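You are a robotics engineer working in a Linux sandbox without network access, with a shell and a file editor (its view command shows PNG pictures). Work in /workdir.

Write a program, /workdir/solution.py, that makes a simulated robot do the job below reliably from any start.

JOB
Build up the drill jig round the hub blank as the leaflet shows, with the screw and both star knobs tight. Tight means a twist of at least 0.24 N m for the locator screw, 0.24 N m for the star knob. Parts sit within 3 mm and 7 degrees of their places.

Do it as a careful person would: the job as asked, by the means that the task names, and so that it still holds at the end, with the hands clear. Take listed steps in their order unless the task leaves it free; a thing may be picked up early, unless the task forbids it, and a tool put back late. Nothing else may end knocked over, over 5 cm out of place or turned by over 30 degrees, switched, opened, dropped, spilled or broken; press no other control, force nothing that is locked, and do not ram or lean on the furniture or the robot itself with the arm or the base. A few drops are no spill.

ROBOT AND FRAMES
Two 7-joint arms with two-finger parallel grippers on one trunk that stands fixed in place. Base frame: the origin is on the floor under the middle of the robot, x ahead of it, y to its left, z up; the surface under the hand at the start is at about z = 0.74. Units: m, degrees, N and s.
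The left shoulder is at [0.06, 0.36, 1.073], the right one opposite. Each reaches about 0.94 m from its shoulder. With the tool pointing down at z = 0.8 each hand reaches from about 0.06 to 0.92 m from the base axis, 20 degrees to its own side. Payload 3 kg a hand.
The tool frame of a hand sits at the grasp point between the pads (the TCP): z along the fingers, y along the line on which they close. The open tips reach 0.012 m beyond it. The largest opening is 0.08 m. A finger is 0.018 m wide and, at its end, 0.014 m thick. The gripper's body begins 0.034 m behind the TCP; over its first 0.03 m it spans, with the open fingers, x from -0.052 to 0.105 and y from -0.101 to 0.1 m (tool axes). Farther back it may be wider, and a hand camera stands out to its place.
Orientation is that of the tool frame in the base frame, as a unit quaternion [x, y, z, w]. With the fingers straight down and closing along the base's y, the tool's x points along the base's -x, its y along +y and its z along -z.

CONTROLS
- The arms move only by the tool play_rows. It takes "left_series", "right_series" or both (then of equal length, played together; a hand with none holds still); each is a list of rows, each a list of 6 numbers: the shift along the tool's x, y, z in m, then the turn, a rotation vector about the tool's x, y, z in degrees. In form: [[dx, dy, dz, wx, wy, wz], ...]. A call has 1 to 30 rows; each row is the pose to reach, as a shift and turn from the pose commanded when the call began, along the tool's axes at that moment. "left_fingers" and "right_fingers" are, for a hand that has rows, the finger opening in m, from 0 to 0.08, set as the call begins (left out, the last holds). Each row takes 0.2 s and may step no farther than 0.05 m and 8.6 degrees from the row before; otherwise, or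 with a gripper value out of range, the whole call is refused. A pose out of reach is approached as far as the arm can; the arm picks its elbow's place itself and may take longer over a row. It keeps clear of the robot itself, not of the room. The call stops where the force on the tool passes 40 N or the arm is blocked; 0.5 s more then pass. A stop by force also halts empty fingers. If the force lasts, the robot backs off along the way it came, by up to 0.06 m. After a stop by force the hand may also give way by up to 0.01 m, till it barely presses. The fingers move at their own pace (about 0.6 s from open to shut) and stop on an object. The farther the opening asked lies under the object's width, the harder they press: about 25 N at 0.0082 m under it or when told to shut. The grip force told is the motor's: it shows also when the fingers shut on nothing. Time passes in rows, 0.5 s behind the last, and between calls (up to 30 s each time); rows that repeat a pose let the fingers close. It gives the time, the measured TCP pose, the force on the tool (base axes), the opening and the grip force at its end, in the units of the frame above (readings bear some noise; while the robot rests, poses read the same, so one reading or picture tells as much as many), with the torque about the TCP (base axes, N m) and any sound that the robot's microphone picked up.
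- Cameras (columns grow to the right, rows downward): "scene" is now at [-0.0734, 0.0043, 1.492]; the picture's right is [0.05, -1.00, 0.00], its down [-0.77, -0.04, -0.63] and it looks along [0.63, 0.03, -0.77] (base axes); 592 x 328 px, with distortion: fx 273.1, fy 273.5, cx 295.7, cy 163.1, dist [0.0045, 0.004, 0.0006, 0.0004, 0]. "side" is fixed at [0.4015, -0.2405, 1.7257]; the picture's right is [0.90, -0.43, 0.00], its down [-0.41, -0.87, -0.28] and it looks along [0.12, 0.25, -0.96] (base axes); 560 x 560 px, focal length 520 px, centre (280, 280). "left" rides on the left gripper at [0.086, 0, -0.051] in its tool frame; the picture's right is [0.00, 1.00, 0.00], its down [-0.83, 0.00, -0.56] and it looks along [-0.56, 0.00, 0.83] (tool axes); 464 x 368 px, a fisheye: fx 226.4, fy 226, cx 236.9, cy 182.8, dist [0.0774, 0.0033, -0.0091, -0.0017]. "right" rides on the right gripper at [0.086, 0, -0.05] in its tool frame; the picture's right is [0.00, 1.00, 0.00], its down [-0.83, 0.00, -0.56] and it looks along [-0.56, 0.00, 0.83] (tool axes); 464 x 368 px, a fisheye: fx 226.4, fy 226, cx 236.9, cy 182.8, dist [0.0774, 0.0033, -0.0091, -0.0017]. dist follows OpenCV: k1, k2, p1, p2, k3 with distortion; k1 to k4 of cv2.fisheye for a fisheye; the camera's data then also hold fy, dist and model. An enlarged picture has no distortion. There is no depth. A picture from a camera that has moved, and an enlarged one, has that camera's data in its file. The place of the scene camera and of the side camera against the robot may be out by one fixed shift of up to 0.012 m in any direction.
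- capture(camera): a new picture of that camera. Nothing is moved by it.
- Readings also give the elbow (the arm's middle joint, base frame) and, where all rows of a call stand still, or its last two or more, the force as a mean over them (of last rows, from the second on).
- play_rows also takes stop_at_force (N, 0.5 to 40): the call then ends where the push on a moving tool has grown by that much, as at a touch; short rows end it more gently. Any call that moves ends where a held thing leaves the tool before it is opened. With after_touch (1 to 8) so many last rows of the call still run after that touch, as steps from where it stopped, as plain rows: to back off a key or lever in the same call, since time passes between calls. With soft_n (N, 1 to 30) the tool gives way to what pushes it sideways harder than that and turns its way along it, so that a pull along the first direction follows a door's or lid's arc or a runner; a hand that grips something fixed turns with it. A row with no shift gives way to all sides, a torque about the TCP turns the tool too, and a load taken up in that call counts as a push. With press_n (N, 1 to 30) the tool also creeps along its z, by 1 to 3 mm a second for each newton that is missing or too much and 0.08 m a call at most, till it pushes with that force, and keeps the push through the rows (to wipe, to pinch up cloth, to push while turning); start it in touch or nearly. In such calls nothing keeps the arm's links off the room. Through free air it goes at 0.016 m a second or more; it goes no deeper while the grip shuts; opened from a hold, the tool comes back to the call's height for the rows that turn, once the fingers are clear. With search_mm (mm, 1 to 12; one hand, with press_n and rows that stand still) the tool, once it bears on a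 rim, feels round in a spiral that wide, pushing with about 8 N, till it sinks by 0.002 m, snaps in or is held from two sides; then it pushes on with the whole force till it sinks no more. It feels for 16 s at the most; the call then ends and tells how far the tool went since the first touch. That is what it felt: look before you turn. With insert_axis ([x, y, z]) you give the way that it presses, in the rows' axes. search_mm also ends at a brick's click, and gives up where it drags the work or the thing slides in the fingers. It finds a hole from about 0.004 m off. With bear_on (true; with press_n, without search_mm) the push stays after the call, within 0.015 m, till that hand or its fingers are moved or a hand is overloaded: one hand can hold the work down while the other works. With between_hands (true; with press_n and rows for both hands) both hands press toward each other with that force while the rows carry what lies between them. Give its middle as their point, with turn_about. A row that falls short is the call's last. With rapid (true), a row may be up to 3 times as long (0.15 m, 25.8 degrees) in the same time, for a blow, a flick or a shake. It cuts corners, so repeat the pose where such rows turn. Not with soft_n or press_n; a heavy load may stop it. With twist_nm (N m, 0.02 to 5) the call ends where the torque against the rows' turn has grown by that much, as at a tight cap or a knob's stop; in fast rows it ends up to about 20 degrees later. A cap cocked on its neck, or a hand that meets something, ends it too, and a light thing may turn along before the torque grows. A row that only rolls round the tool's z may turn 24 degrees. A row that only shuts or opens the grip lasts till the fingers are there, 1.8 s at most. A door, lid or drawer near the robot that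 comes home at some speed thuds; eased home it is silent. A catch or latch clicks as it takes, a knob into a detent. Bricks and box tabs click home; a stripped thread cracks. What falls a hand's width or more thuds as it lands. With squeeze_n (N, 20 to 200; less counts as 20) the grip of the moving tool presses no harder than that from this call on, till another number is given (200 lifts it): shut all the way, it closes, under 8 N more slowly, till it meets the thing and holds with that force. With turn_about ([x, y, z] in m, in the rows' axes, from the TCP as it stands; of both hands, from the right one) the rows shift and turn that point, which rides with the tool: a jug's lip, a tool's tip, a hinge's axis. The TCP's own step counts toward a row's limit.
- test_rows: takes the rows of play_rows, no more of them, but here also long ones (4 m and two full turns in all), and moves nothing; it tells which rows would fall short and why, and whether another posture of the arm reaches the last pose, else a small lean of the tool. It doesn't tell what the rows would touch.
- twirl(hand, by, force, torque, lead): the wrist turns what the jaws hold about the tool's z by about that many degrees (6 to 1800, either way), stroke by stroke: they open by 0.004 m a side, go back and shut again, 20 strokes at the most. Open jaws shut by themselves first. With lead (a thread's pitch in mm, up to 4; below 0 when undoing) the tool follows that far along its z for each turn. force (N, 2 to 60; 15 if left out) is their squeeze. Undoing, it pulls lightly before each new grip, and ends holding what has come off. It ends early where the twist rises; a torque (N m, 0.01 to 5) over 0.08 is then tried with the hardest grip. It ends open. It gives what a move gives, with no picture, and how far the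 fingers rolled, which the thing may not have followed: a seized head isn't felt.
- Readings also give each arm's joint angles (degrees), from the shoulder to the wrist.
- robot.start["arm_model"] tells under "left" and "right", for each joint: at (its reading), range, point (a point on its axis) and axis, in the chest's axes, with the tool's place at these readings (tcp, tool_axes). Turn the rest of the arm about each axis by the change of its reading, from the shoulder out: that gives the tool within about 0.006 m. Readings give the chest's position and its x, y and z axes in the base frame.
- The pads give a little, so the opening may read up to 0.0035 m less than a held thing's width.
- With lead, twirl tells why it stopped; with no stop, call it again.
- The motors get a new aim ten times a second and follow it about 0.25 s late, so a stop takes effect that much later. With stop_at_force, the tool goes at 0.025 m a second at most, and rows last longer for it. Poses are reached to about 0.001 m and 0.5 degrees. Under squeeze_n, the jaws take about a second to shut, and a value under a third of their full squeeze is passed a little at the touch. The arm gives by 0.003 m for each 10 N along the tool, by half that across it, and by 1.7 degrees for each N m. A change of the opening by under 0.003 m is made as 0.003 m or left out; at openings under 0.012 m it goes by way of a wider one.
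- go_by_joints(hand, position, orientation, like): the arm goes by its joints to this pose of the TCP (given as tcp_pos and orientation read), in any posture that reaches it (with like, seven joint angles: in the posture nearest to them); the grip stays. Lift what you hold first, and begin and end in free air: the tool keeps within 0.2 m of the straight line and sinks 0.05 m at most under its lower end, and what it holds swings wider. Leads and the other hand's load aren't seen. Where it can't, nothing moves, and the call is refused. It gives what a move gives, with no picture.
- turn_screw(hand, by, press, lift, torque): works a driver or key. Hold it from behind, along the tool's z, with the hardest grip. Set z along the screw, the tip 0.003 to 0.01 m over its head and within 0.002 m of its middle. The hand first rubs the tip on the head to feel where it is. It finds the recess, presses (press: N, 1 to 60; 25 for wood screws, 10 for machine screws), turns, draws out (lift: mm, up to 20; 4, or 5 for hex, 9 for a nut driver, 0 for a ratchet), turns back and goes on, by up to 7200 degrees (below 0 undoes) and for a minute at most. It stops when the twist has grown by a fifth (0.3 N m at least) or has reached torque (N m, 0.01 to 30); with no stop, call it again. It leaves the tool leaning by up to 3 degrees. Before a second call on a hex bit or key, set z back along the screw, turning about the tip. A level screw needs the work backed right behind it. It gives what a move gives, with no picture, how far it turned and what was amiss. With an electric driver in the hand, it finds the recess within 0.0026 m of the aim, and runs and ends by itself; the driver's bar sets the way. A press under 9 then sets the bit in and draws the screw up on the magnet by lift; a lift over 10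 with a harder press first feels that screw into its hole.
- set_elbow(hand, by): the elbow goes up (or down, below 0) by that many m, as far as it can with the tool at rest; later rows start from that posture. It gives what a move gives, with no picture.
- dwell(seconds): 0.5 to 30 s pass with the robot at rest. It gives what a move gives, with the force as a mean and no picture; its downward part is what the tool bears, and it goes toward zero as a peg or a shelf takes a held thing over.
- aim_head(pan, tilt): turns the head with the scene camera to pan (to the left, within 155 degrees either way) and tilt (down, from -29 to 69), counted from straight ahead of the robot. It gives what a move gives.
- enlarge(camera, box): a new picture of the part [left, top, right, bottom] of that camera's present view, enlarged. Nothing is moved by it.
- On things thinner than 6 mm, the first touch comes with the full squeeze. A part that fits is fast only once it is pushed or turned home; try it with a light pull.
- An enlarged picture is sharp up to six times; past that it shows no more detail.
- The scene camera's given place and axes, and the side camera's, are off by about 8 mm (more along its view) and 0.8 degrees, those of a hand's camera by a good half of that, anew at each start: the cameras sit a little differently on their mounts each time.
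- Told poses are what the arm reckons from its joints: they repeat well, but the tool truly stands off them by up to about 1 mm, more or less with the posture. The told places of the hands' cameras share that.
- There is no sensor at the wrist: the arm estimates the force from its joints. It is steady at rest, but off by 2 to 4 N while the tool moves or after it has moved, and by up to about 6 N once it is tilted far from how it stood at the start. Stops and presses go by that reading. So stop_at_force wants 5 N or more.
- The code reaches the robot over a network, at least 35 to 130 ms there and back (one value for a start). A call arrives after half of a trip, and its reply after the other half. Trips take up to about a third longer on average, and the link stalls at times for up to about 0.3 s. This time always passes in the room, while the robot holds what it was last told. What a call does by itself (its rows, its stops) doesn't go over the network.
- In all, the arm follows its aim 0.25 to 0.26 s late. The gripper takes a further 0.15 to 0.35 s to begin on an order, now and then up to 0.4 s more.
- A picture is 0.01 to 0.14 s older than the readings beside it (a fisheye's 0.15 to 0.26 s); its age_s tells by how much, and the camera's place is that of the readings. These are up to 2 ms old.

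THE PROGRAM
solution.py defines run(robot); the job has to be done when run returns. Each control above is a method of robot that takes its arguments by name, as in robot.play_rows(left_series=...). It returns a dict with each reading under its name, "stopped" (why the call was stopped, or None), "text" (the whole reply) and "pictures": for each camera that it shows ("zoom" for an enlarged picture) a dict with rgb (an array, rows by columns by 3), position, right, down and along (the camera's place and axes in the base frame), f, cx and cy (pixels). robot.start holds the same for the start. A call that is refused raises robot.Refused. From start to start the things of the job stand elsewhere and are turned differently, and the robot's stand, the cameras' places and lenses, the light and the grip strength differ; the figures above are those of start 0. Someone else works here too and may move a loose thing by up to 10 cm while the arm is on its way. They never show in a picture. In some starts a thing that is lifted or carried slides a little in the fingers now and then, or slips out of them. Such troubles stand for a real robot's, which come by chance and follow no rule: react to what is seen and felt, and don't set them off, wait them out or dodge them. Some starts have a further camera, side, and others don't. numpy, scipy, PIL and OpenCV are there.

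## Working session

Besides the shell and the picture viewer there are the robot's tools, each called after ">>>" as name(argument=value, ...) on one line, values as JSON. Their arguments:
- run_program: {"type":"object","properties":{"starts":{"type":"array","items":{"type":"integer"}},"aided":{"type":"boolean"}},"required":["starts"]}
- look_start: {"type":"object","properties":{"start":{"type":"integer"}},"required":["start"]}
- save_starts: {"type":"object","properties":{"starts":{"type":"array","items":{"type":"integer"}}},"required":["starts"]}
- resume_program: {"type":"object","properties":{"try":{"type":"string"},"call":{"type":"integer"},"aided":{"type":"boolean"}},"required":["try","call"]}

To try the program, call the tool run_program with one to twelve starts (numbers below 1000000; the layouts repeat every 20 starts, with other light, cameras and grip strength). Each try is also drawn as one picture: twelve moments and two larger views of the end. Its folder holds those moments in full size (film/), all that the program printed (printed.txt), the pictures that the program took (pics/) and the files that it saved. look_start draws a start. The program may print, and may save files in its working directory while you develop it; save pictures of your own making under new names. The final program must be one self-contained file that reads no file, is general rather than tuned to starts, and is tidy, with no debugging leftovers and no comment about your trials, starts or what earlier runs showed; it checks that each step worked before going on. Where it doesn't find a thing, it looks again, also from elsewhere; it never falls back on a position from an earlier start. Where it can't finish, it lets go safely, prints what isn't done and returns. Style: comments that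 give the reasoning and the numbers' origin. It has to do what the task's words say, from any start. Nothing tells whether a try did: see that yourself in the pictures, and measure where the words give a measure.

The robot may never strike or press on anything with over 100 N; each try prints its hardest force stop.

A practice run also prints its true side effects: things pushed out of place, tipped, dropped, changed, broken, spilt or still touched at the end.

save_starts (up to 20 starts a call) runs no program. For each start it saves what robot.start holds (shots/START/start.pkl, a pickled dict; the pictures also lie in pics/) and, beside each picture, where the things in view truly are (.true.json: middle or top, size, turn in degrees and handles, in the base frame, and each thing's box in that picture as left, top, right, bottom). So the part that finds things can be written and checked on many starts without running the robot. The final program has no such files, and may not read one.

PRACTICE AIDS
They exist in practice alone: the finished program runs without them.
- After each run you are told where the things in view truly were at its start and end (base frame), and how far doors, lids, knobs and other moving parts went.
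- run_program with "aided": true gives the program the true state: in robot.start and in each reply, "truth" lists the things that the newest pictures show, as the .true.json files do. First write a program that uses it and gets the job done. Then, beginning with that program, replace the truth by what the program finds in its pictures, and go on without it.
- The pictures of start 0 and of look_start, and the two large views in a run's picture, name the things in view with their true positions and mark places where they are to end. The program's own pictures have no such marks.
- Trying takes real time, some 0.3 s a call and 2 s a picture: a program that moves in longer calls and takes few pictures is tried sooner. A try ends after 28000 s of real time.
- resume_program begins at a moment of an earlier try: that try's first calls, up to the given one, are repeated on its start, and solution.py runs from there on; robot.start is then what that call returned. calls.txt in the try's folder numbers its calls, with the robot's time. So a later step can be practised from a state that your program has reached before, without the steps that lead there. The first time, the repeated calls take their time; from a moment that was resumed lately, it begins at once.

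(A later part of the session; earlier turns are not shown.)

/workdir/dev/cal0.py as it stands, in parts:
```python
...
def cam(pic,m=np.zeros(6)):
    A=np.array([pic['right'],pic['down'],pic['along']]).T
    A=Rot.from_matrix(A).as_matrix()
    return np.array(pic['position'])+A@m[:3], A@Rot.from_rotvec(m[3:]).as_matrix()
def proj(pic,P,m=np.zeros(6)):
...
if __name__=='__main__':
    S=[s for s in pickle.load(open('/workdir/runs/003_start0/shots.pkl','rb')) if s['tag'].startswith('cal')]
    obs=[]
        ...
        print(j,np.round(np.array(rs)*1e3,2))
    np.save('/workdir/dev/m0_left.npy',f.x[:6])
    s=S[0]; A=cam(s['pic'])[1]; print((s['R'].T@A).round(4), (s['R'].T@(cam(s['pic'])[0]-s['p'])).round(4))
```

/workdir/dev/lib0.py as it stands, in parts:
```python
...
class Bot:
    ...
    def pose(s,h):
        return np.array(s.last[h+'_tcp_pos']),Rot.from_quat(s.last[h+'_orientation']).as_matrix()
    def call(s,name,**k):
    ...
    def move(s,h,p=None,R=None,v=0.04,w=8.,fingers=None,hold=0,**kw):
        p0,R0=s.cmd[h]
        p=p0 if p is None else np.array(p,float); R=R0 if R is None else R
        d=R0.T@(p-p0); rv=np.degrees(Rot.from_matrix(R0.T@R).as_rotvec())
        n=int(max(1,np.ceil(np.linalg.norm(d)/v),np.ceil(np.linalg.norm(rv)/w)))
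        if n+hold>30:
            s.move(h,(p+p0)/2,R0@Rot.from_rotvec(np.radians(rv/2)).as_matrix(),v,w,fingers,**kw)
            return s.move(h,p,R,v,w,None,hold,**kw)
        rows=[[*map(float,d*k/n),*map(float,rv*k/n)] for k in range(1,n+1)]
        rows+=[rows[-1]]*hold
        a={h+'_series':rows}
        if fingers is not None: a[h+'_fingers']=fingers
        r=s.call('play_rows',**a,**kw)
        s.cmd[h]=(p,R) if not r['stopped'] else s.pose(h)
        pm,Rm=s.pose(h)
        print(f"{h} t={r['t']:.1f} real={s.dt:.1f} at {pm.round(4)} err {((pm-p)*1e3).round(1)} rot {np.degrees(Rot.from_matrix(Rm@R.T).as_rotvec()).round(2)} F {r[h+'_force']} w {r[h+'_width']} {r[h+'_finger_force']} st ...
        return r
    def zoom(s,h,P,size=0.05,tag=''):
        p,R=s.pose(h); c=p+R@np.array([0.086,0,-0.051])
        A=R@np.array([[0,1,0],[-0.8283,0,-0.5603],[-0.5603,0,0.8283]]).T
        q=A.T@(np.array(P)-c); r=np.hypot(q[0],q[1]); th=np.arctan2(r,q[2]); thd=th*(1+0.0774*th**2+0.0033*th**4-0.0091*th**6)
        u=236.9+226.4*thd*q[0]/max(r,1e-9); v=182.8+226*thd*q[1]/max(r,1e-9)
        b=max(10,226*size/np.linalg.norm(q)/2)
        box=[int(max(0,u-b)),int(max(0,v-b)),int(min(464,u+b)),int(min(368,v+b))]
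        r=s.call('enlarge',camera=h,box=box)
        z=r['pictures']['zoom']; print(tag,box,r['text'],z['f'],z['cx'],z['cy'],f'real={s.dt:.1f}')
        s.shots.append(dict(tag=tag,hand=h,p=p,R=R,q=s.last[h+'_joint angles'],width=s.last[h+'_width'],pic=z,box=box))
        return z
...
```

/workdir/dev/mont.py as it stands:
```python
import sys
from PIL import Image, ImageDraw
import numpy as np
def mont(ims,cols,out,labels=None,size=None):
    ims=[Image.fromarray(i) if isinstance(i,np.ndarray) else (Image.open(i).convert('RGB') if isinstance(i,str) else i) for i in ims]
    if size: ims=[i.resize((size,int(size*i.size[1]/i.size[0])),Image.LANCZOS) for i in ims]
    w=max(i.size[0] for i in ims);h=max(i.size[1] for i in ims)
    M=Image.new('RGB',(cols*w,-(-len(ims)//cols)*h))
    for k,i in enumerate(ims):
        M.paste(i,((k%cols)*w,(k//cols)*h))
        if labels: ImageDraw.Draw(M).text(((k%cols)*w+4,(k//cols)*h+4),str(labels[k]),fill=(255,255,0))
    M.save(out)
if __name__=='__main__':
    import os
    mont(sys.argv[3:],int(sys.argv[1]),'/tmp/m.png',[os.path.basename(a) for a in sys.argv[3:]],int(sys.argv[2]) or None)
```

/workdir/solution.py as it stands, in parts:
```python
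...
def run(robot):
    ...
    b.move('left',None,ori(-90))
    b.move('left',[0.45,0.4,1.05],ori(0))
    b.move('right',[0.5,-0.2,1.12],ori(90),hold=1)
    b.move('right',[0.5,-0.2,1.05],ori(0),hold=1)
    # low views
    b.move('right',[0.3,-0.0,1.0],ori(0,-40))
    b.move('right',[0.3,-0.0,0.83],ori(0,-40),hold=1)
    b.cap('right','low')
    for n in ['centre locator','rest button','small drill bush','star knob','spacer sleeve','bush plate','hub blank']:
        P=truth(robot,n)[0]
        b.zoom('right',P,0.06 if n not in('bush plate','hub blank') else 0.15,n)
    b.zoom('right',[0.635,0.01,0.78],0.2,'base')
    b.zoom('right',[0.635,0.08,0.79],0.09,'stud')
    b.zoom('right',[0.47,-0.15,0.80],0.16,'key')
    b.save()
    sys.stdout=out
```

```bash
mkdir -p /workdir/src; cd /workdir; cat > src/10_head.py <<'EOF'
"""Builds up the hub drill jig as its leaflet shows.

Lengths are in metres and angles in degrees unless a name says otherwise.
"""
import itertools

import cv2
import numpy as np
from scipy import ndimage
from scipy.spatial.transform import Rotation

MM = 0.001
UP = np.array([0.0, 0.0, 1.0])
DOWN = np.diag([-1.0, 1.0, -1.0])  # the tool's axes: fingers down, closing along y


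def turn(vector):
    """Matrix of a rotation vector given in degrees."""
    return Rotation.from_rotvec(vector, degrees=True).as_matrix()


def turn_vector(matrix):
    return Rotation.from_matrix(matrix).as_rotvec(degrees=True)


def spin(angle):
    return turn(UP * angle)


def length(vector):
    return np.linalg.norm(vector, axis=-1)


def unit(vector):
    return vector / np.maximum(length(vector), 1e-12)[..., None]


def swing(a, b):
    """The shortest rotation that takes direction a to direction b."""
    axis = np.cross(a, b)
    return turn(unit(axis) * np.degrees(np.arctan2(length(axis), a @ b)))


def heading(vector):
    return np.degrees(np.arctan2(vector[1], vector[0]))


def wrap(angle, period=360.0):
    return (angle + period / 2) % period - period / 2


def grid(*axes):
    return np.stack(np.meshgrid(*axes, indexing="ij"), -1).reshape(-1, len(axes))


def steps(reach, step):
    """Evenly spaced values from -reach to reach."""
    count = int(round(reach / step))
    return np.arange(-count, count + 1) * step


class Pose:
    """Place and axes of a hand, a camera or a part."""

    def __init__(self, pos, axes=None):
        self.pos = np.array(pos, float)
        self.axes = np.eye(3) if axes is None else np.array(axes, float)

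    def __matmul__(self, other):
        return Pose(self.out(other.pos), self.axes @ other.axes)

    def inverse(self):
        return Pose(-self.pos @ self.axes, self.axes.T)

    def out(self, points):
        return np.asarray(points) @ self.axes.T + self.pos

    def into(self, points):
        return (np.asarray(points) - self.pos) @ self.axes

    def moved(self, shift):
        return Pose(self.pos + shift, self.axes)

    def raised(self, height):
        return self.moved(UP * height)

    def at_height(self, z):
        return self.raised(z - self.pos[2])

    def nudged(self, step):
        """Shifted by step[:3] and turned about its origin by step[3:] (radians)."""
        return Pose(self.pos + step[:3], turn(np.degrees(step[3:])) @ self.axes)

    @property
    def axis(self):
        return self.axes[:, 2]

    @property
    def yaw(self):
        return heading(self.axes[:, 0])

    @property
    def tilt(self):
        return np.degrees(np.arccos(np.clip(self.axis[2], -1, 1)))


EOF
cat > src/20_shapes.py <<'EOF'
# ---------------------------------------------------------------------------
# Shapes. A shape gives the edges that a camera at `eye` sees of it, as points
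# with tangents in its own frame: origin under its middle, z up when it stands.
# All sizes were measured in calibrated close-ups and are written in mm.
# ---------------------------------------------------------------------------

def loop(points):
    return points, unit(np.roll(points, -1, 0) - np.roll(points, 1, 0))


def ring(radius, height, centre=(0, 0), lobes=0.0):
    """A level circle, or with `lobes` the wavy rim of a six-pointed star."""
    count = int(np.clip(radius / MM * 5, 24, 72))
    angle = np.arange(count) * 2 * np.pi / count
    reach = radius + lobes * np.cos(6 * angle)
    return loop(np.c_[centre[0] + reach * np.cos(angle), centre[1] + reach * np.sin(angle),
                      np.full(count, height)])


def line(start, end, spacing=1.5 * MM):
    start, end = np.array(start, float), np.array(end, float)
    count = int(np.clip(length(end - start) / spacing, 3, 24))
    share = (np.arange(count)[:, None] + 0.5) / count
    return start + share * (end - start), np.tile(unit(end - start), (count, 1))


def flanks(eye, radius, low, high, centre=(0, 0)):
    """The two lines that bound an upright cylinder against its background."""
    towards = eye[:2] - centre
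    if length(towards) < 1.5 * radius:
        return []
    half = np.arccos(radius / length(towards))
    angles = np.radians(heading(towards)) + np.array([-half, half])
    feet = np.asarray(centre) + radius * np.c_[np.cos(angles), np.sin(angles)]
    return [line([*foot, low], [*foot, high]) for foot in feet]


def behind_cylinder(points, eye, radius, low, high, centre=(0, 0)):
    """Which points an upright cylinder hides; it is taken a little small to spare its own edges."""
    radius, low, high = radius - 0.3 * MM, low + 0.1 * MM, high - 0.1 * MM
    ray = eye - points + 1e-9
    cuts = (np.array([low, high]) - points[:, 2:]) / ray[:, 2:]
    enter, leave = np.maximum(cuts.min(1), 0), np.minimum(cuts.max(1), 1)
    start, level = points[:, :2] - centre, ray[:, :2]
    nearest = np.clip(-(start * level).sum(1) / (level * level).sum(1), enter, leave)
    return (enter < leave) & (length(start + nearest[:, None] * level) < radius)


def behind_box(points, eye, low, high):
    ray = eye - points + 1e-9
    first, second = (low - points) / ray, (high - points) / ray
    enter = np.maximum(np.minimum(first, second).max(1), 0)
    return enter < np.minimum(np.maximum(first, second).min(1), 1)


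def in_sight(curves, eye, cylinders):
    points, tangents = (np.concatenate(column) for column in zip(*curves))
    seen = np.ones(len(points), bool)
    for cylinder in cylinders:
        seen &= ~behind_cylinder(points, eye, *cylinder)
    return points[seen], tangents[seen]


class Turned:
    """A part that is a stack of cylinders (radius, from, to), with circular edges (radius, height)."""

    def __init__(self, name, paint, stack, rings, lobes=0.0):
        self.name, self.paint, self.lobes = name, paint, lobes * MM
        self.stack = np.array(stack) * MM
        self.height = self.stack[-1, 2]
        self.radius = self.stack[:, 0].max() + self.lobes
        star = self.radius - 2 * self.lobes  # only rings wider than this are wavy
        self.rings = [ring(r, h, lobes=self.lobes * (r > star)) for r, h in np.array(rings) * MM]

    def edges(self, eye):
        curves, solids = list(self.rings), []
        for radius, low, high in self.stack:
            wavy = self.lobes * (radius > self.radius - 2 * self.lobes)
            curves += [] if wavy else flanks(eye, radius, low, high)
            solids.append((radius - wavy / 2, low, high))
        return in_sight(curves, eye, solids)


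LOCATOR = Turned("centre locator", "steel", [(12, 0, 24), (10, 24, 27)],
                 [(12, 0), (12, 24), (10, 27), (4.5, 27), (4.5, 0)])
SCREW = Turned("locator screw", "black", [(4, 0, 33.4), (9, 33.4, 35), (6.5, 35, 43)],
               [(4, 0), (9, 34.6), (6.5, 42.6), (3.3, 43)])
BUTTON = Turned("rest button", "blue", [(4, 0, 9), (9, 9, 18)], [(4, 0), (9, 9), (9, 18)])
HUB = Turned("hub blank", "steel", [(46, 0, 10), (19, 10, 28)],
             [(46, 0), (46, 10), (19, 10), (19, 28), (12.5, 28), (12.5, 0)])
SLEEVE = Turned("spacer sleeve", "steel", [(11, 0, 42)],
                [(11, 0.5), (11, 41), (10.2, 42), (5.5, 41.2), (5.5, 0.8)])
KNOB = Turned("star knob", "black", [(10, 0, 8), (16, 8, 23)],
              [(10, 0), (16, 8), (16, 22), (6.3, 23), (6.3, 0)], lobes=2)
LARGE_BUSH = Turned("large drill bush", "black", [(8, 0, 10), (11, 10, 22)],
                    [(8, 0), (11, 10), (11, 22), (4.4, 22), (4.4, 0)])
SMALL_BUSH = Turned("small drill bush", "brass", [(6, 0, 10), (9, 10, 22)],
                    [(6, 0), (9, 10), (9, 22), (2.6, 22), (2.6, 0)])


EOF
cat > src/30_vision.py <<'EOF'
# ---------------------------------------------------------------------------
# Pictures, and fitting shapes to their edges
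# ---------------------------------------------------------------------------

def sample(image, pixels):
    """Bilinear values of an image at pixels of any array shape; zero outside it."""
    flat = pixels.reshape(-1, 2).astype(np.float32)
    padded = np.resize(flat, (-(-len(flat) // 512), 512, 2))  # remap wants a modest width
    values = cv2.remap(image, padded, None, cv2.INTER_LINEAR)
    return values.reshape(padded.shape[0] * 512, -1)[:len(flat)].reshape(*pixels.shape[:-1], -1)


class Lens:
    """The geometry of one picture: a pinhole, or a fisheye by OpenCV's model."""

    def __init__(self, picture, pose):
        self.pose = pose
        self.focal = np.array([picture["f"], picture.get("fy", picture["f"])])
        self.centre = np.array([picture["cx"], picture["cy"]])
        self.size = np.array(picture["rgb"].shape[1::-1])
        self.bend = picture["dist"] if picture.get("model") == "fisheye" else None

    def project(self, points):
        local = self.pose.into(points)
        if self.bend is None:
            return local[..., :2] / np.maximum(local[..., 2:], 1e-3) * self.focal + self.centre
        angle = np.arctan2(length(local[..., :2]), local[..., 2])
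        bent = angle * np.polyval([*self.bend[::-1], 1], angle ** 2)
        return unit(local[..., :2]) * bent[..., None] * self.focal + self.centre

    def inside(self, pixels, margin=2):
        return ((pixels > margin) & (pixels < self.size - 1 - margin)).all(-1)

    def pixel_size(self, point):
        return length(point - self.pose.pos) / self.focal[0]


def told_camera(picture):
    axes = np.column_stack([picture["right"], picture["down"], picture["along"]])
    return Pose(picture["position"], Rotation.from_matrix(axes).as_matrix())


class View(Lens):
    """A hand camera's picture, with the camera's calibrated pose and the hand's pose and opening."""

    def __init__(self, picture, mount, tool, opening):
        self.told = told_camera(picture)
        super().__init__(picture, self.told @ mount)
        self.rgb, self.tool, self.opening = picture["rgb"], tool, opening
        # In the logarithm, edges on black parts count like those on bright ones.
        self.shade = np.log(self.rgb.astype(np.float32) + 20)
        self.fields = {}

    def slopes(self, blur):
        smooth = cv2.GaussianBlur(self.shade, (0, 0), blur)
        return [cv2.Sobel(smooth, -1, *order, scale=blur / 8) for order in ((1, 0), (0, 1))]

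    def edge_field(self, blur):
        """Per pixel the edge's doubled direction as a vector, whose length saturates at 1.

        Doubling makes dark-to-bright and bright-to-dark the same, as shiny
        parts need, and lets clutter average out to zero.
        """
        blur = float(np.clip(2 ** (round(2 * np.log2(blur)) / 2), 0.7, 8))
        if blur not in self.fields:
            across, down = self.slopes(max(0.7, blur * 0.6))
            field = np.stack([(across ** 2 - down ** 2).mean(2), 2 * (across * down).mean(2)], 2)
            field /= length(field)[..., None] + 0.03 ** 2  # half value: a step of 8 % in brightness
            self.fields[blur] = cv2.GaussianBlur(field, (0, 0), blur * 0.5)
        return self.fields[blur]

    def shows(self, points):
        """Which points lie in the picture and are not hidden by the hand's own fingers."""
        seen = self.inside(self.project(points))
        local, eye = self.tool.into(points), self.tool.into(self.pose.pos)
        for low, high in hand_boxes(self.opening)[:7]:
            seen &= ~behind_box(local, eye, low - 0.5 * MM, high + 0.5 * MM)
        return seen

    def outline(self, shape, pose):
        """The shape's visible edge points (base frame), their pixels and their normals there."""
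        points, tangents = shape.edges(pose.into(self.pose.pos))
        points, tangents = pose.out(points), tangents @ pose.axes.T
        seen = self.shows(points)
        points, tangents = points[seen], tangents[seen]
        pixels = self.project(points)
        along = unit(self.project(points + 0.1 * MM * tangents) - pixels)
        return points, pixels, along[:, ::-1] * [1, -1]


def agreement(views, shape, pose, shifts, slack):
    """How well the shape's edges match the views (0 to 1) at each shift, within `slack`."""
    total, count = np.zeros(len(shifts)), 0
    for view in views:
        points, _, normals = view.outline(shape, pose)
        if len(points):
            field = view.edge_field(slack / view.pixel_size(pose.pos))
            found = sample(field, view.project(points + shifts[:, None]))
            wanted = np.c_[normals[:, 0] ** 2 - normals[:, 1] ** 2, 2 * normals.prod(1)]
            total += (found * wanted).sum((1, 2))
            count += len(points)
    return total / max(count, 30)


def match(views, shape, pose, slack=0.3 * MM):
    return agreement(views, shape, pose, np.zeros((1, 3)), slack)[0]


def search(views, shape, poses, shifts, slack):
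    """The best of the poses, each tried at all shifts."""
    scores = np.array([agreement(views, shape, pose, shifts, slack) for pose in poses])
    which, where = np.unravel_index(scores.argmax(), scores.shape)
    return poses[which].moved(shifts[where])


def edge_gaps(view, shape, pose, reach):
    """Looks across each edge of the shape for the picture's edge.

    Gives the points, the direction in which each one's move shows in the
    picture, how far it has to move that way, and a weight.
    """
    points, pixels, normals = view.outline(shape, pose)
    if not len(points):
        return points, points, np.zeros(0), np.zeros(0)
    span = max(reach / view.pixel_size(pose.pos), 1.5)
    offsets = steps(1.5 * span, 0.5)
    spots = pixels[:, None] + offsets[:, None] * normals[:, None]
    across, down = (sample(slope, spots) for slope in view.slopes(1.0))
    strength = length(across * normals[:, None, :1] + down * normals[:, None, 1:])
    peak = np.zeros_like(strength, bool)
    peak[:, 1:-1] = (strength[:, 1:-1] >= strength[:, :-2]) & (strength[:, 1:-1] > strength[:, 2:])
    merit = peak * strength / (strength + 0.1) * np.exp(-0.5 * (offsets / span) ** 2)
    rows, best = np.arange(len(points)), np.clip(merit.argmax(1), 1, len(offsets) - 2)
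    before, at, after = (strength[rows, best + k] for k in (-1, 0, 1))
    gap = offsets[best] + 0.25 * np.clip((before - after) / (before - 2 * at + after - 1e-9), -1, 1)
    # Pixels along the normal for a metre along each of the base's axes.
    rate = np.stack([((view.project(points + 0.1 * MM * axis) - pixels) * normals).sum(1)
                     for axis in np.eye(3)], 1) / (0.1 * MM)
    weight = peak[rows, best] * at ** 2 / (at ** 2 + 0.04 ** 2)
    return points, unit(rate), gap / length(rate), weight


def robust_step(design, gaps, weights, prior, drift, scale):
    """Least squares that discounts gaps over `scale`; `prior` holds the unknowns' deviations.

    Neighbouring edge points err together, so each counts as good to 0.5 mm only.
    """
    step = np.zeros(design.shape[1])
    for _ in range(6):
        trust = weights / (1 + ((gaps - design @ step) / scale) ** 2) / (0.5 * MM) ** 2
        step = np.linalg.solve((design.T * trust) @ design + np.diag(prior ** -2.0),
                               (design.T * trust) @ gaps - drift / prior ** 2)
    return step


def deviations(shift, rise, tilt, yaw):
    return np.r_[shift, shift, rise, np.radians([tilt, tilt, yaw])]


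def refine(views, shape, pose, prior, reach=1.2 * MM):
    """Moves the pose until the shape's edges lie on the pictures' edges."""
    drift = np.zeros(6)
    for span in np.geomspace(reach, 0.35 * MM, 5):
        found = [edge_gaps(view, shape, pose, span) for view in views]
        points, ways, gaps, weights = (np.concatenate(column) for column in zip(*found))
        design = np.c_[ways, np.cross(points - pose.pos, ways)]
        step = robust_step(design, gaps, weights, prior, drift, span / 2)
        pose, drift = pose.nudged(step), drift + step
    return pose


def hand_boxes(opening):
    """The hand as boxes (low corner, high corner) in the tool frame: fingers first, then the rest."""
    half = opening / 2 / MM
    boxes = []
    for width, inner, outer, back, front in ((9, 0.5, 14, -7, 12), (10, 5, 20, -16, -7),
                                             (10.5, 6, 27, -34, -16)):
        boxes += [((-width, half + inner, back), (width, half + outer, front)),
                  ((-width, -half - outer, back), (width, -half - inner, front))]
    boxes += [((-23, -101, -100), (23, 101, -34)),  # body
              ((-52, -17, -100), (-23, 17, -48)),  # the small box on its back
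              ((23, -17, -100), (106, 17, -48)),  # camera and its arm
              ((-48, -105, -300), (48, 105, -100))]  # wrist, with its handle and cable
    return np.array(boxes) * MM


EOF
cat > dev/core.py <<'EOF'
import glob,pickle,sys
sys.path.insert(0,'/workdir/dev')
for _f in sorted(glob.glob('/workdir/src/*.py')): exec(compile(open(_f).read(),_f,'exec'))
from mont import mont
np.set_printoptions(suppress=True,linewidth=200,precision=4)
def draw(view,items,scale=1):
    im=cv2.resize(view.rgb,None,fx=scale,fy=scale,interpolation=cv2.INTER_CUBIC).copy()
    for shape,pose in items:
        for u in view.outline(shape,pose)[1]:
            cv2.circle(im,tuple(np.round(((u+0.5)*scale-0.5)*16).astype(int)),16,(0,255,0) if shape.paint!='steel' else (255,0,0),-1,cv2.LINE_AA,4)
    return im
def ortho(view,c,z,half,px):
    s=np.arange(-half,half,px); X,Y=np.meshgrid(-s,-s,indexing='ij')
    P=np.stack([c[0]+X,c[1]+Y,np.full_like(X,z)],-1)
    return sample(view.rgb,view.project(P))
EOF
cat > /tmp/a.py <<'EOF'
exec(open('/workdir/dev/core.py').read())
m=np.load('/workdir/dev/m0_left.npy'); mount=Pose(m[:3],turn(np.degrees(m[3:])))
S=pickle.load(open('/workdir/runs/003_start0/shots.pkl','rb'))
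T=pickle.load(open('/workdir/alltruth.pkl','rb'))[0]
tr={'centre locator':[0.522,0.037],'rest button':[0.52,0.128],'small drill bush':[0.389,-0.001],'star knob':[0.443,0.044],'spacer sleeve':[0.399,-0.116],'large drill bush':[0.751,-0.03],'locator screw':[0.755,0.08],'hub blank':[0.663,0.191]}
ims=[]
for sh in (LOCATOR,BUTTON,SMALL_BUSH,KNOB,SLEEVE,LARGE_BUSH,SCREW,HUB):
    V=[View(s['pic'],mount,Pose(s['p'],s['R']),s['width']) for s in S if s['tag'].startswith(sh.name)]
    p=search(V,sh,[Pose([*tr[sh.name],0.74],spin(a)) for a in (range(0,60,10) if sh is KNOB else [0])],grid(steps(0.008,0.001),steps(0.008,0.001),[0]),1*MM)
    p=refine(V,sh,p,deviations(0.01,0.002,0.01,10))
    print(sh.name,(p.pos-[*tr[sh.name],0.74])*1e3,p.yaw,match(V,sh,p))
    ims.append(draw(V[0],[(sh,p)]))
    # fit each ring's radius and height freely
    for k,(pts,tg) in enumerate(sh.rings):
        r=length(pts[:,:2]).mean(); h=pts[0,2]
        class One:
            def edges(self,eye):
                return in_sight([(pts,tg)],eye,[tuple(c) for c in sh.stack])
        f=[edge_gaps(v,One(),p,0.5*MM) for v in V]
        P,W,g,w=(np.concatenate(c) for c in zip(*f))
        if len(P)<10: continue
        rad=unit((P-p.pos)*[1,1,0])
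        st=robust_step(np.c_[(W*rad).sum(1),W[:,2]],g,w,np.array([.002,.002]),np.zeros(2),0.2*MM)
        print('    ring',round(r*1e3,2),round(h*1e3,2),'->',((np.array([r,h])+st)*1e3).round(2),len(P),w.mean().round(2))
mont(ims,4,'/tmp/m1.png')
V=[View(s['pic'],mount,Pose(s['p'],s['R']),s['width']) for s in S if s['tag'].startswith('bush plate')]
mont([ortho(v,[0.432,0.18],0.752,0.1,0.00025) for v in V],2,'/tmp/m2.png')
EOF
python3 /tmp/a.py
```

```text
centre locator [-1.7607  0.0733 -1.2693] -0.003536998512247363 0.6753673383791078
    ring 12.0 0.0 -> [11.98  0.29] 62 0.77
    ring 12.0 24.0 -> [11.98 24.35] 115 0.69
    ring 10.0 27.0 -> [10.03 26.8 ] 100 0.96
    ring 4.5 27.0 -> [ 4.41 26.97] 48 1.0
rest button [-1.2403  0.1046 -0.8382] 0.0033261198712251218 0.7862996033694061
    ring 9.0 9.0 -> [8.93 9.23] 49 0.88
    ring 9.0 18.0 -> [ 8.96 17.92] 90 0.87
small drill bush [-1.1619 -0.5769 -1.3739] 0.0028242022986938544 0.6714296769594678
    ring 6.0 0.0 -> [5.97 0.75] 15 0.8
    ring 9.0 10.0 -> [8.94 9.64] 50 0.66
    ring 9.0 22.0 -> [ 8.84 22.08] 90 0.9
    ring 2.6 22.0 -> [ 2.5  22.12] 48 0.94
star knob [-2.4218 -0.2022  0.4504] 12.043917569313518 0.5542157596517493
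    ring 16.0 8.0 -> [15.86  8.34] 47 0.63
    ring 16.0 22.0 -> [16.01 21.85] 79 0.94
    ring 6.3 23.0 -> [ 6.49 23.2 ] 62 0.92
spacer sleeve [-0.9336 -0.0333 -1.0596] 0.014271641649578462 0.6069661384458915
    ring 11.0 0.5 -> [11.07  0.72] 57 0.7
    ring 11.0 41.0 -> [10.99 40.92] 85 0.9
    ring 10.2 42.0 -> [10.16 42.01] 102 0.94
large drill bush [ 1.5425 -0.7858 -5.887 ] 0.0021522006799520525 0.6141911520548763
    ring 8.0 0.0 -> [ 7.73 -0.1 ] 32 0.87
    ring 11.0 10.0 -> [11.   10.95] 60 0.8
    ring 11.0 22.0 -> [11.04 21.85] 110 0.94
    ring 4.4 22.0 -> [ 4.54 21.85] 48 0.99
locator screw [-0.0861 -0.5263 -3.3618] 0.00013312746923006946 0.662867968729356
    ring 4.0 0.0 -> [4.05 0.02] 30 0.96
    ring 9.0 34.6 -> [ 9.12 34.76] 68 0.95
    ring 6.5 42.6 -> [ 6.47 42.62] 64 0.96
    ring 3.3 43.0 -> [ 3.32 42.68] 48 0.84
hub blank [-1.8207 -0.8098 -1.2336] -0.0003562556001844012 0.5677677503024061
    ring 46.0 0.0 -> [46.08  0.77] 42 0.89
    ring 46.0 10.0 -> [46.02  9.96] 144 0.99
    ring 19.0 10.0 -> [18.95  9.08] 67 0.44
    ring 19.0 28.0 -> [19.42 28.01] 144 0.39
    ring 12.5 28.0 -> [12.39 28.02] 124 1.0
```

View /tmp/m1.png

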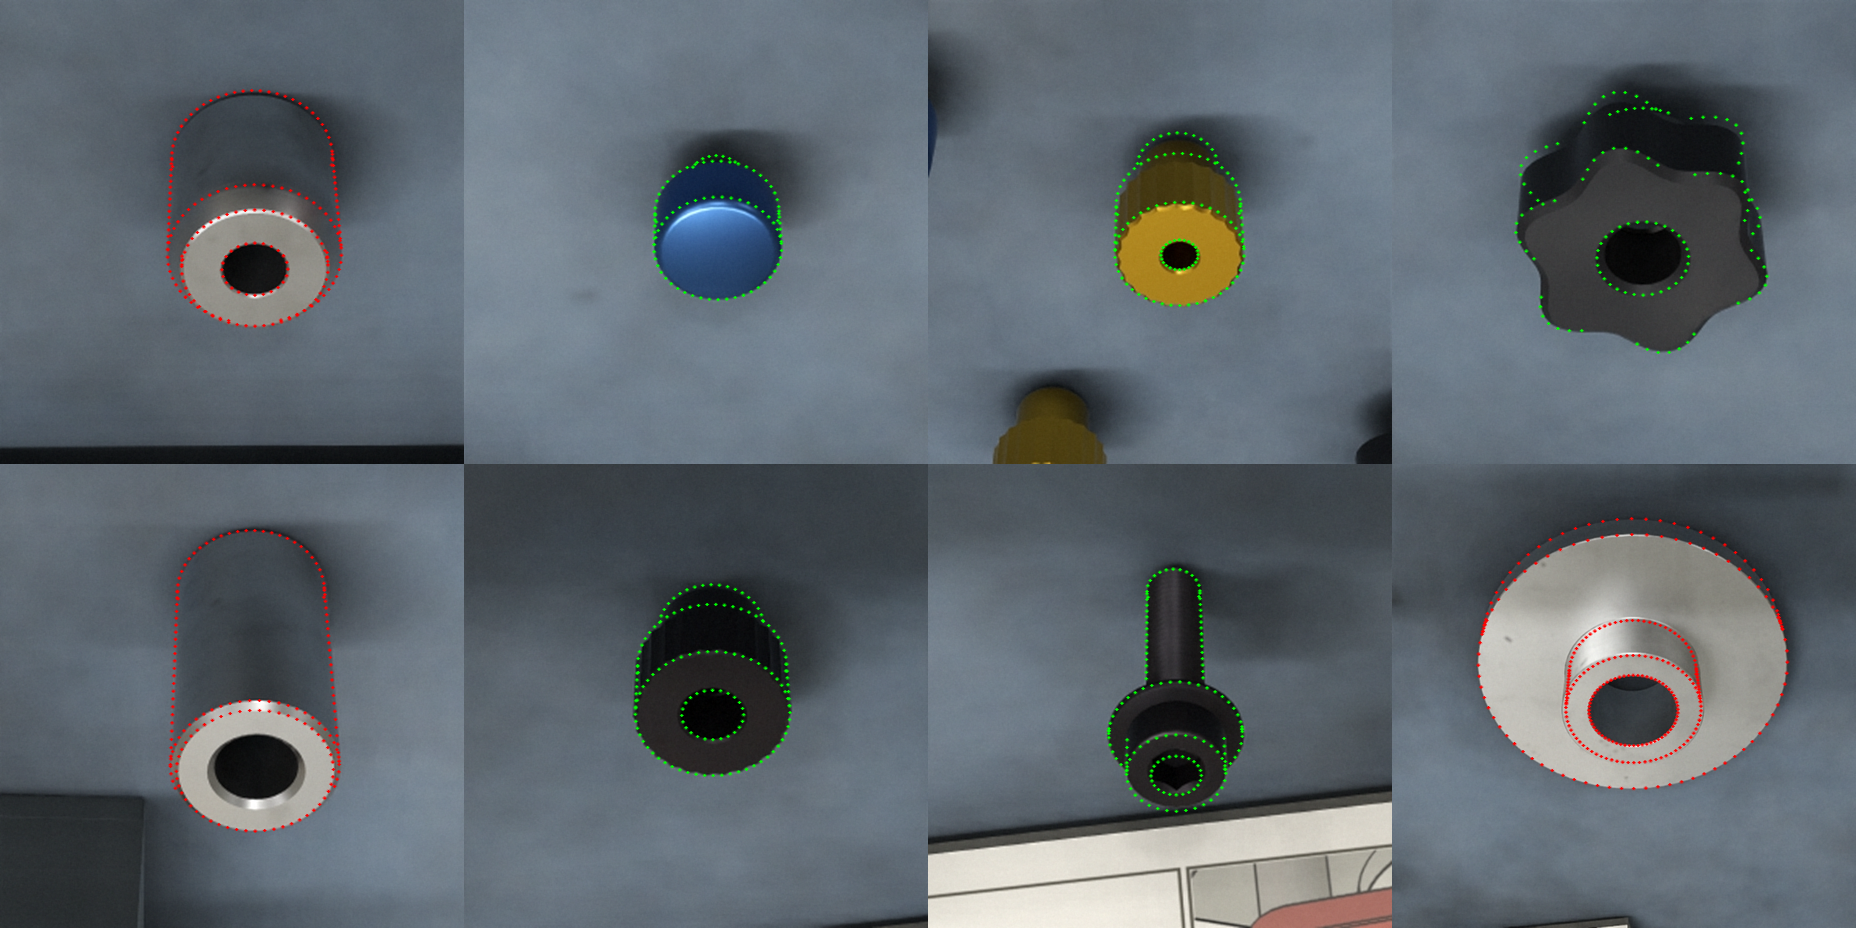

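```bash
cd /workdir; cat > /tmp/a.py <<'EOF'
exec(open('/workdir/dev/core.py').read())
m=np.load('/workdir/dev/m0_left.npy'); mount=Pose(m[:3],turn(np.degrees(m[3:])))
S=pickle.load(open('/workdir/runs/003_start0/shots.pkl','rb'))
tr={'centre locator':[0.522,0.037],'rest button':[0.52,0.128],'small drill bush':[0.389,-0.001],'star knob':[0.443,0.044],'spacer sleeve':[0.399,-0.116],'large drill bush':[0.751,-0.03],'locator screw':[0.755,0.08],'hub blank':[0.663,0.191]}
for sh in (LOCATOR,BUTTON,SMALL_BUSH,KNOB,SLEEVE,LARGE_BUSH,SCREW,HUB):
  for s in S:
    if not s['tag'].startswith(sh.name): continue
    V=[View(s['pic'],mount,Pose(s['p'],s['R']),s['width'])]
    p=search(V,sh,[Pose([*tr[sh.name],0.74],spin(a)) for a in (range(0,60,10) if sh is KNOB else [0])],grid(steps(0.008,0.001),steps(0.008,0.001),[0]),1*MM)
    p=refine(V,sh,p,deviations(0.01,0.00001,0.01,10))
    v=V[0]; d=p.pos-v.pose.pos
    rel=v.tool.inverse()@v.told
    print(s['tag'],((p.pos-[*tr[sh.name],0.74])*1e3).round(2),round(match(V,sh,p),2),'tan',round(d[0]/-d[2],2),s['q'],(rel.pos*1e3).round(1),s['pic']['age_s'])
V=[View(s['pic'],mount,Pose(s['p'],s['R']),s['width']) for s in S if s['tag'].startswith('bush plate')]
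V2=[View(s['pic'],mount,Pose(s['p'],s['R']),s['width']) for s in S if s['tag']=='base']
mont([ortho(V[1],[0.432,0.18],0.751,0.1,0.00025),ortho(V2[0],[0.6331,0.0095],0.758,0.1,0.00025)],2,'/tmp/m2.png')
# plate holes
from scipy.optimize import least_squares
v=V[1]; px=0.00025
o=ortho(v,[0.432,0.18],0.751,0.1,px).astype(float); red=(o[...,0]>1.6*o[...,1])
L,n=ndimage.label(~red)
for k in range(1,n+1):
    a=(L==k).sum()
    if 500<a<20000:
        r,c=ndimage.center_of_mass(L==k); print('hole',round(100-r*px*1e3,2),round(100-c*px*1e3,2),round(np.sqrt(a/np.pi)*px*1e3,2))
EOF
python3 /tmp/a.py
```

```text
centre locator side [-2.72  0.06 -0.  ] 0.63 tan 0.67 [27.0, 10.2, 11.6, 134.2, -3.6, 35.7, 41.3] [ 87.1  -0.  -50.4] 0.201
centre locator top [-2.03  0.03 -0.  ] 0.7 tan 0.22 [24.1, 22.5, 8.8, 117.1, -5.1, 40.8, 36.1] [ 87.1   0.  -50.8] 0.218
rest button side [-1.63  0.11 -0.  ] 0.76 tan 0.68 [20.6, 2.6, 9.4, 144.7, -0.8, 32.6, 30.7] [ 86.9  -0.1 -50.5] 0.224
rest button top [-1.46  0.09 -0.  ] 0.81 tan 0.22 [18.0, 16.1, 6.8, 127.1, -3.1, 37.0, 27.0] [ 86.7   0.2 -50.6] 0.208
small drill bush side [-2.05 -0.6  -0.  ] 0.64 tan 0.68 [33.6, 1.0, 19.7, 146.8, -0.9, 32.1, 54.0] [ 86.7   0.  -50.4] 0.216
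small drill bush top [-1.58 -0.83 -0.  ] 0.65 tan 0.22 [29.0, 11.7, 14.9, 134.2, -5.3, 34.6, 48.0] [ 87.2   0.  -50.3] 0.199
star knob side [-2.1  -0.15  0.  ] 0.48 tan 0.68 [28.2, 1.2, 16.1, 146.7, -0.7, 32.0, 44.9] [ 86.7  -0.3 -50.5] 0.215
star knob top [-2.29 -0.23  0.  ] 0.62 tan 0.22 [24.4, 13.2, 12.1, 131.8, -4.8, 35.4, 40.1] [ 87.4  -0.1 -50.5] 0.225
spacer sleeve side [-1.78  0.15 -0.  ] 0.61 tan 0.68 [40.3, 15.7, 19.3, 126.8, -8.4, 38.6, 65.5] [ 86.9   0.1 -50.5] 0.193
spacer sleeve top [-1.21 -0.22 -0.  ] 0.68 tan 0.22 [36.3, 24.8, 15.8, 114.3, -9.8, 42.1, 58.0] [ 87.    0.2 -50.8] 0.203
large drill bush side [-3.1  -0.86 -0.  ] 0.56 tan 0.67 [24.3, 45.8, 10.2, 76.0, -8.5, 58.9, 35.9] [ 87.1   0.  -50.4] 0.205
large drill bush top [-1.38 -0.64 -0.  ] 0.55 tan 0.46 [24.7, 58.0, 9.3, 55.5, -8.5, 67.0, 33.0] [ 87.    0.1 -50.3] 0.221
locator screw side [-3.14 -0.42 -0.  ] 0.71 tan 0.67 [14.2, 36.7, 11.4, 92.1, -8.6, 51.9, 28.7] [ 87.5   0.3 -50.7] 0.211
locator screw top [-1.56 -0.66 -0.  ] 0.67 tan 0.47 [14.6, 46.2, 10.4, 77.1, -8.8, 57.5, 26.6] [ 86.7  -0.2 -51.1] 0.194
hub blank side [-2.82 -1.22 -0.  ] 0.52 tan 0.67 [6.0, 17.4, 11.4, 123.3, -5.2, 39.4, 20.8] [ 86.7  -0.4 -50.3] 0.201
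hub blank top [-2.01 -0.56 -0.  ] 0.58 tan 0.22 [6.3, 32.6, 9.4, 100.4, -6.8, 47.5, 18.8] [ 87.1   0.1 -50.6] 0.201
hole 23.17 -23.28 5.98
hole 21.26 24.18 4.25
hole 4.98 -0.74 11.4
hole -4.72 69.46 3.44
hole -27.06 22.48 7.57
hole -25.21 -25.77 5.29
```

View /tmp/m2.png

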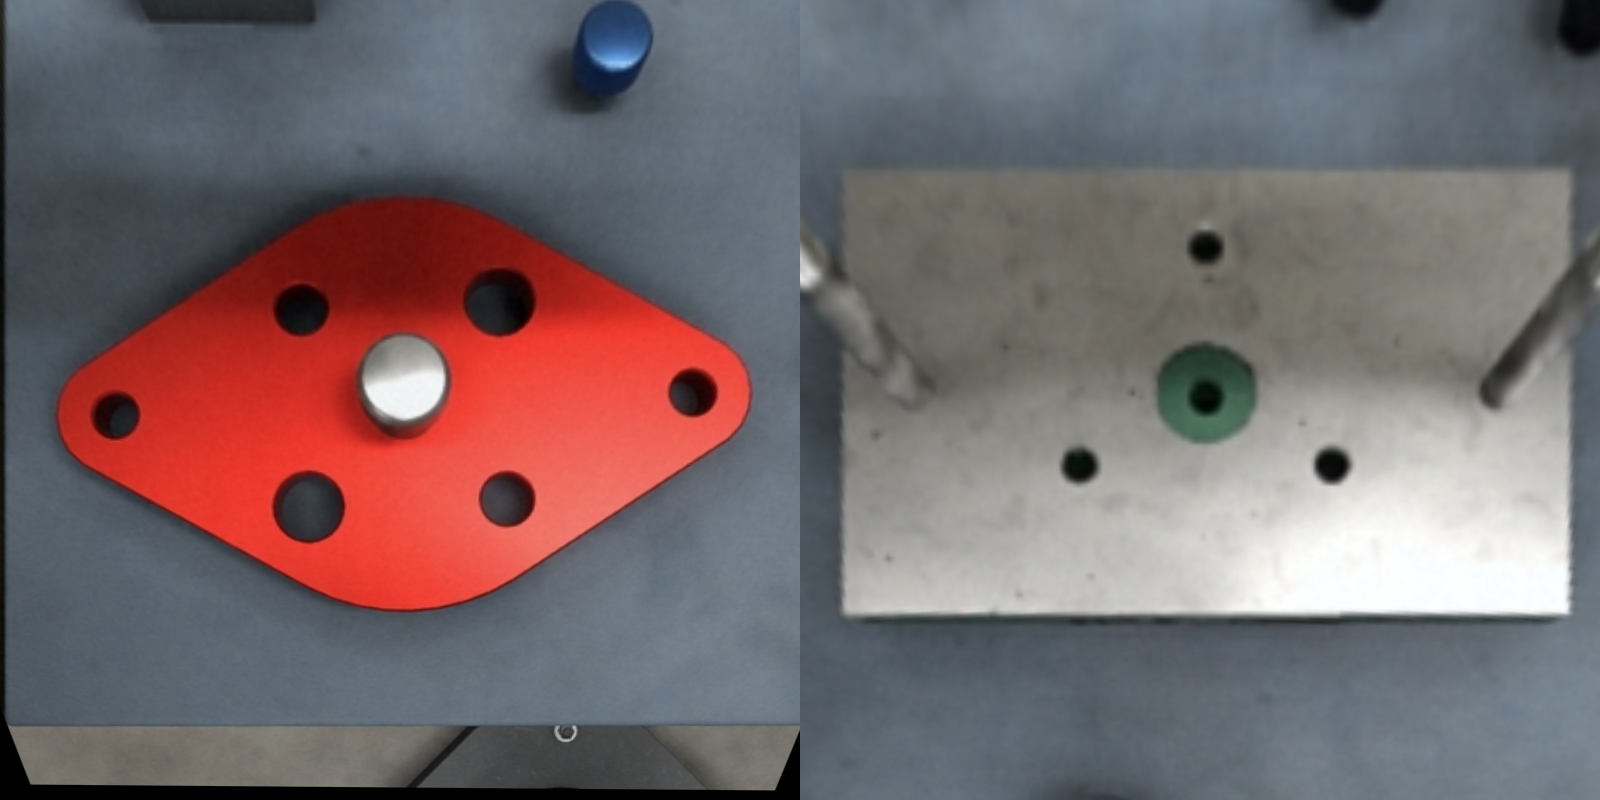

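```bash
cd /workdir; cat > src/40_arm.py <<'EOF'
# ---------------------------------------------------------------------------
# One arm with its gripper and camera
# ---------------------------------------------------------------------------

class Trouble(Exception):
    """A step did not work as planned."""


def hand_axes(yaw, lean=np.zeros(3)):
    """The tool's axes: pointing down, turned by `yaw`, then leant by a level rotation vector."""
    return turn(lean) @ spin(yaw) @ DOWN


class Arm:
    def __init__(self, robot, side):
        self.robot, self.side = robot, side
        self.sign = 1 if side == "left" else -1
        self.model = robot.start["arm_model"][side]
        self.shoulder = np.add(robot.start["chest position"], self.model["point"][0])
        self.read(robot.start)
        self.aim = self.pose  # rows count from the pose last commanded
        self.lens_picture = robot.start["pictures"][side]
        self.told_mount = self.pose.inverse() @ told_camera(self.lens_picture)
        self.mount = Pose(np.zeros(3))  # the true camera in the frame of the told one

    def read(self, reply):
        self.pose = Pose(reply[self.side + "_tcp_pos"],
                         Rotation.from_quat(reply[self.side + "_orientation"]).as_matrix())
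        self.opening = reply[self.side + "_width"]
        self.force = np.array(reply[self.side + "_force"])
        self.joints = np.array(reply[self.side + "_joint angles"])
        return reply

    def middle_yaw(self, pos):
        """The yaw at which the last joint (-209 to 119 degrees) is in the middle of its range."""
        return heading(pos - self.shoulder) - self.sign * 45

    def coordinates(self, pose):
        """Place, lean and yaw. Going straight in these never winds the wrist through its stop."""
        lean = swing(-UP, pose.axis)
        middle = self.middle_yaw(pose.pos)
        yaw = heading((lean.T @ pose.axes @ DOWN)[:, 0])
        return np.r_[pose.pos, turn_vector(lean), middle + wrap(yaw - middle)]

    def rows(self, poses):
        return [[*self.aim.into(pose.pos).tolist(), *turn_vector(self.aim.axes.T @ pose.axes).tolist()]
                for pose in poses]

    def play(self, poses, fingers=None, **options):
        options[self.side + "_series"] = self.rows(poses)
        if fingers is not None:
            options[self.side + "_fingers"] = float(np.clip(fingers, 0, 0.08))
        reply = self.read(self.robot.play_rows(**options))
        self.aim = self.pose if reply["stopped"] else poses[-1]
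        return reply

    def path(self, start, goal, stride):
        """Rows from start to goal that speed up and slow down over two rows each."""
        first, change = self.coordinates(start), self.coordinates(goal) - self.coordinates(start)
        upright = max(length(first[3:6]), length(first[3:6] + change[3:6])) < 1
        if upright and length(change[:3]) < MM:
            turning = abs(change[6]) / 20  # a pure roll may take 24 degrees a row, any other turn 8.6
        else:
            turning = (length(change[3:6]) + abs(change[6])) / 8.2
        need = max(length(change[:3]) / stride, turning)
        paces = np.ones(max(1, int(np.ceil(need))))
        if length(change[:3]) > 20 * MM and stride > 10 * MM:
            paces = np.r_[0.4, paces[1:], 0.45, 0.15]
        places = first + np.cumsum(paces / paces.sum())[:, None] * change
        return [Pose(place[:3], hand_axes(place[6], place[3:6])) for place in places]

    def go(self, *goals, stride=0.048, rest=0, fingers=None, **options):
        """Moves through the goals; gives why the move was stopped, or None."""
        poses = []
        for goal in goals:
            poses += self.path(poses[-1] if poses else self.aim, goal, stride)
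        poses += poses[-1:] * rest
        while poses:
            # A call takes 30 rows, and a rotation vector is unique below half a turn only.
            near = [length(turn_vector(self.aim.axes.T @ pose.axes)) < 150 for pose in poses[:30]]
            count = (near + [False]).index(False)
            stopped = self.play(poses[:count], fingers, **options)["stopped"]
            if stopped:
                return stopped
            poses, fingers = poses[count:], None
        return None

    def look(self, point, span):
        """An enlarged picture, `span` wide at the point."""
        lens = Lens(self.lens_picture, self.pose @ self.told_mount @ self.mount)
        half = np.clip(span / 2 / lens.pixel_size(point), 36, 180)  # 36: it is sharp up to six times
        centre = np.clip(lens.project(np.array(point)), half, lens.size - half)
        box = np.r_[centre - half, centre + half].round().astype(int).tolist()
        picture = self.robot.enlarge(camera=self.side, box=box)["pictures"]["zoom"]
        return View(picture, self.mount, self.pose, self.opening)


EOF
cat > solution.py <<'EOF'
exec(open('/workdir/dev/core.py').read())
def run(robot):
    out=sys.stdout; sys.stdout=open('log.txt','w')
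    a=Arm(robot,'left'); b=Arm(robot,'right')
    m=np.load('/workdir/dev/m0_left.npy'); a.mount=Pose(m[:3],turn(np.degrees(m[3:])))
    b.go(Pose([0.4,-0.45,1.05],DOWN))
    V=[]
    P=np.array([0.522,0.037,0.755])
    for k,(x,y,z) in enumerate([(0.46,0.037,0.9),(0.6,0.037,0.9),(0.522,0.037,0.8),(0.522,0.037,0.9),(0.522,0.17,0.9),(0.522,0.037,0.9)]):
        a.go(Pose([x,y,z],DOWN))
        print('goal',x,y,z)
        for j in range(3):
            v=a.look(P,0.06); V.append(v)
            p=search([v],LOCATOR,[Pose([0.522,0.037,0.74])],grid(steps(0.006,0.001),steps(0.006,0.001),[0]),1*MM)
            p=refine([v],LOCATOR,p,deviations(0.01,0.00001,0.01,10))
            print(j,((a.pose.pos-[x,y,z])*1e3).round(1),v.told.pos,turn_vector(v.told.axes).round(3),'part',(p.pos*1e3).round(2))
            if j==1: a.read(robot.dwell(seconds=1.0))
    # small corrections
    for d in ([0.3,0,0],[0.3,0,0],[0,0.3,0],[0,0.3,0],[0,0,0.3],[0,0,0.3],[-1,0,0],[0,-1,0],[0,0,-1]):
        a.go(a.aim.moved(np.array(d)*MM)); print(d,(a.aim.pos*1e3).round(1),((a.pose.pos-a.aim.pos)*1e3).round(1))
    # grip off centre by 2.5 mm
    for off in (0.0,0.0025):
        g=Pose([p.pos[0]+off,p.pos[1],0.74+0.027],DOWN)
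        a.go(g.raised(0.03),g,fingers=0.04,rest=1)
        v0=a.look(p.pos+[0,0,0.015],0.06)
        r=a.play([a.aim],fingers=0); print(r['text'])
        v1=a.look(p.pos+[0,0,0.015],0.06)
        a.go(g.raised(0.02),rest=1)
        v2=a.look(p.pos+[0,0,0.035],0.06)
        ims=[]
        for v,h in ((v0,0),(v1,0),(v2,0.02)):
            q=search([v],LOCATOR,[p.raised(h)],grid(steps(0.004,0.0005),steps(0.002,0.0005),[0]),0.5*MM)
            q=refine([v],LOCATOR,q,deviations(0.01,0.00001,2,10))
            print('in tool',(v.tool.into(q.pos)*1e3).round(2),q.tilt,match([v],LOCATOR,q),v.opening)
            ims.append(draw(v,[(LOCATOR,q)]))
        mont(ims,3,f'grip{off}.png')
        r=a.go(g.raised(0.003)); r=a.play(a.path(a.aim,g.raised(-0.005),0.001),stop_at_force=5); print(r['stopped'],a.pose.pos,a.force)
        a.play([a.aim],fingers=0.04); print(a.pose.pos,a.force,a.aim.pos)
        a.go(g.raised(0.05))
    # key close-ups
    a.go(Pose([0.45,0.3,1.0],DOWN))
    K=np.array([0.465,-0.155,0.82])
    for x,yaw in ((0.55,0),(0.40,0),(0.465,90)):
        b.go(Pose([x,-0.155,0.97],hand_axes(yaw)),rest=2); V.append(b.look(K,0.16))
    pickle.dump([(v.rgb,v.told.pos,v.told.axes,v.focal,v.centre) for v in V[-3:]],open('key.pkl','wb'))
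    mont([v.rgb for v in V[-3:]],3,'key.png')
    sys.stdout=out
EOF
```

```text
(no output)
```

>>> run_program(starts=[0], aided=true)

```text
start 0: the program ran to its end; ended at 65 s after 67 calls; force stops 0; side effects: none; picture: runs/005_start0/film.png
truly, at the start (base frame, m): jig base middle [0.635, 0.01, 0.783], turned -90.0 degrees; centre locator middle [0.522, 0.037, 0.753], turned 99.0 degrees; rest button middle [0.52, 0.128, 0.749], turned -4.0 degrees; rest button middle [0.375, -0.044, 0.749], turned 58.0 degrees; rest button middle [0.478, -0.047, 0.749], turned 29.0 degrees; hub blank middle [0.663, 0.191, 0.754], turned -134.0 degrees; bush plate middle [0.433, 0.18, 0.759], turned -88.0 degrees; spacer sleeve middle [0.399, -0.116, 0.761], turned -118.0 degrees; spacer sleeve middle [0.595, -0.288, 0.761], turned -159.0 degrees; large drill bush middle [0.751, -0.03, 0.751], turned 105.0 degrees; large drill bush middle [0.741, -0.092, 0.751], turned -14.0 degrees; small drill bush middle [0.389, -0.001, 0.751], turned 37.0 degrees; small drill bush middle [0.437, -0.022, 0.751], turned 158.0 degrees; locator screw middle [0.755, 0.08, 0.761], turned -90.0 degrees; star knob middle [0.443, 0.044, 0.751], turned 73.0 degrees; star knob middle [0.628, -0.343, 0.751], turned 81.0 degrees
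truly, at the end (base frame, m): jig base middle [0.635, 0.01, 0.783], turned -90.0 degrees; centre locator middle [0.522, 0.037, 0.753], turned 99.0 degrees; rest button middle [0.52, 0.128, 0.749], turned -4.0 degrees; rest button middle [0.375, -0.044, 0.749], turned 58.0 degrees; rest button middle [0.478, -0.047, 0.749], turned 29.0 degrees; hub blank middle [0.663, 0.191, 0.754], turned -134.0 degrees; bush plate middle [0.433, 0.18, 0.759], turned -88.0 degrees; spacer sleeve middle [0.399, -0.116, 0.761], turned -118.0 degrees; spacer sleeve middle [0.595, -0.288, 0.761], turned -159.0 degrees; large drill bush middle [0.751, -0.03, 0.751], turned 105.0 degrees; large drill bush middle [0.741, -0.092, 0.751], turned -14.0 degrees; small drill bush middle [0.389, -0.001, 0.751], turned 37.0 degrees; small drill bush middle [0.437, -0.022, 0.751], turned 158.0 degrees; locator screw middle [0.755, 0.08, 0.761], turned -90.0 degrees; star knob middle [0.443, 0.044, 0.751], turned 73.0 degrees; star knob middle [0.628, -0.343, 0.751], turned 81.0 degrees
```

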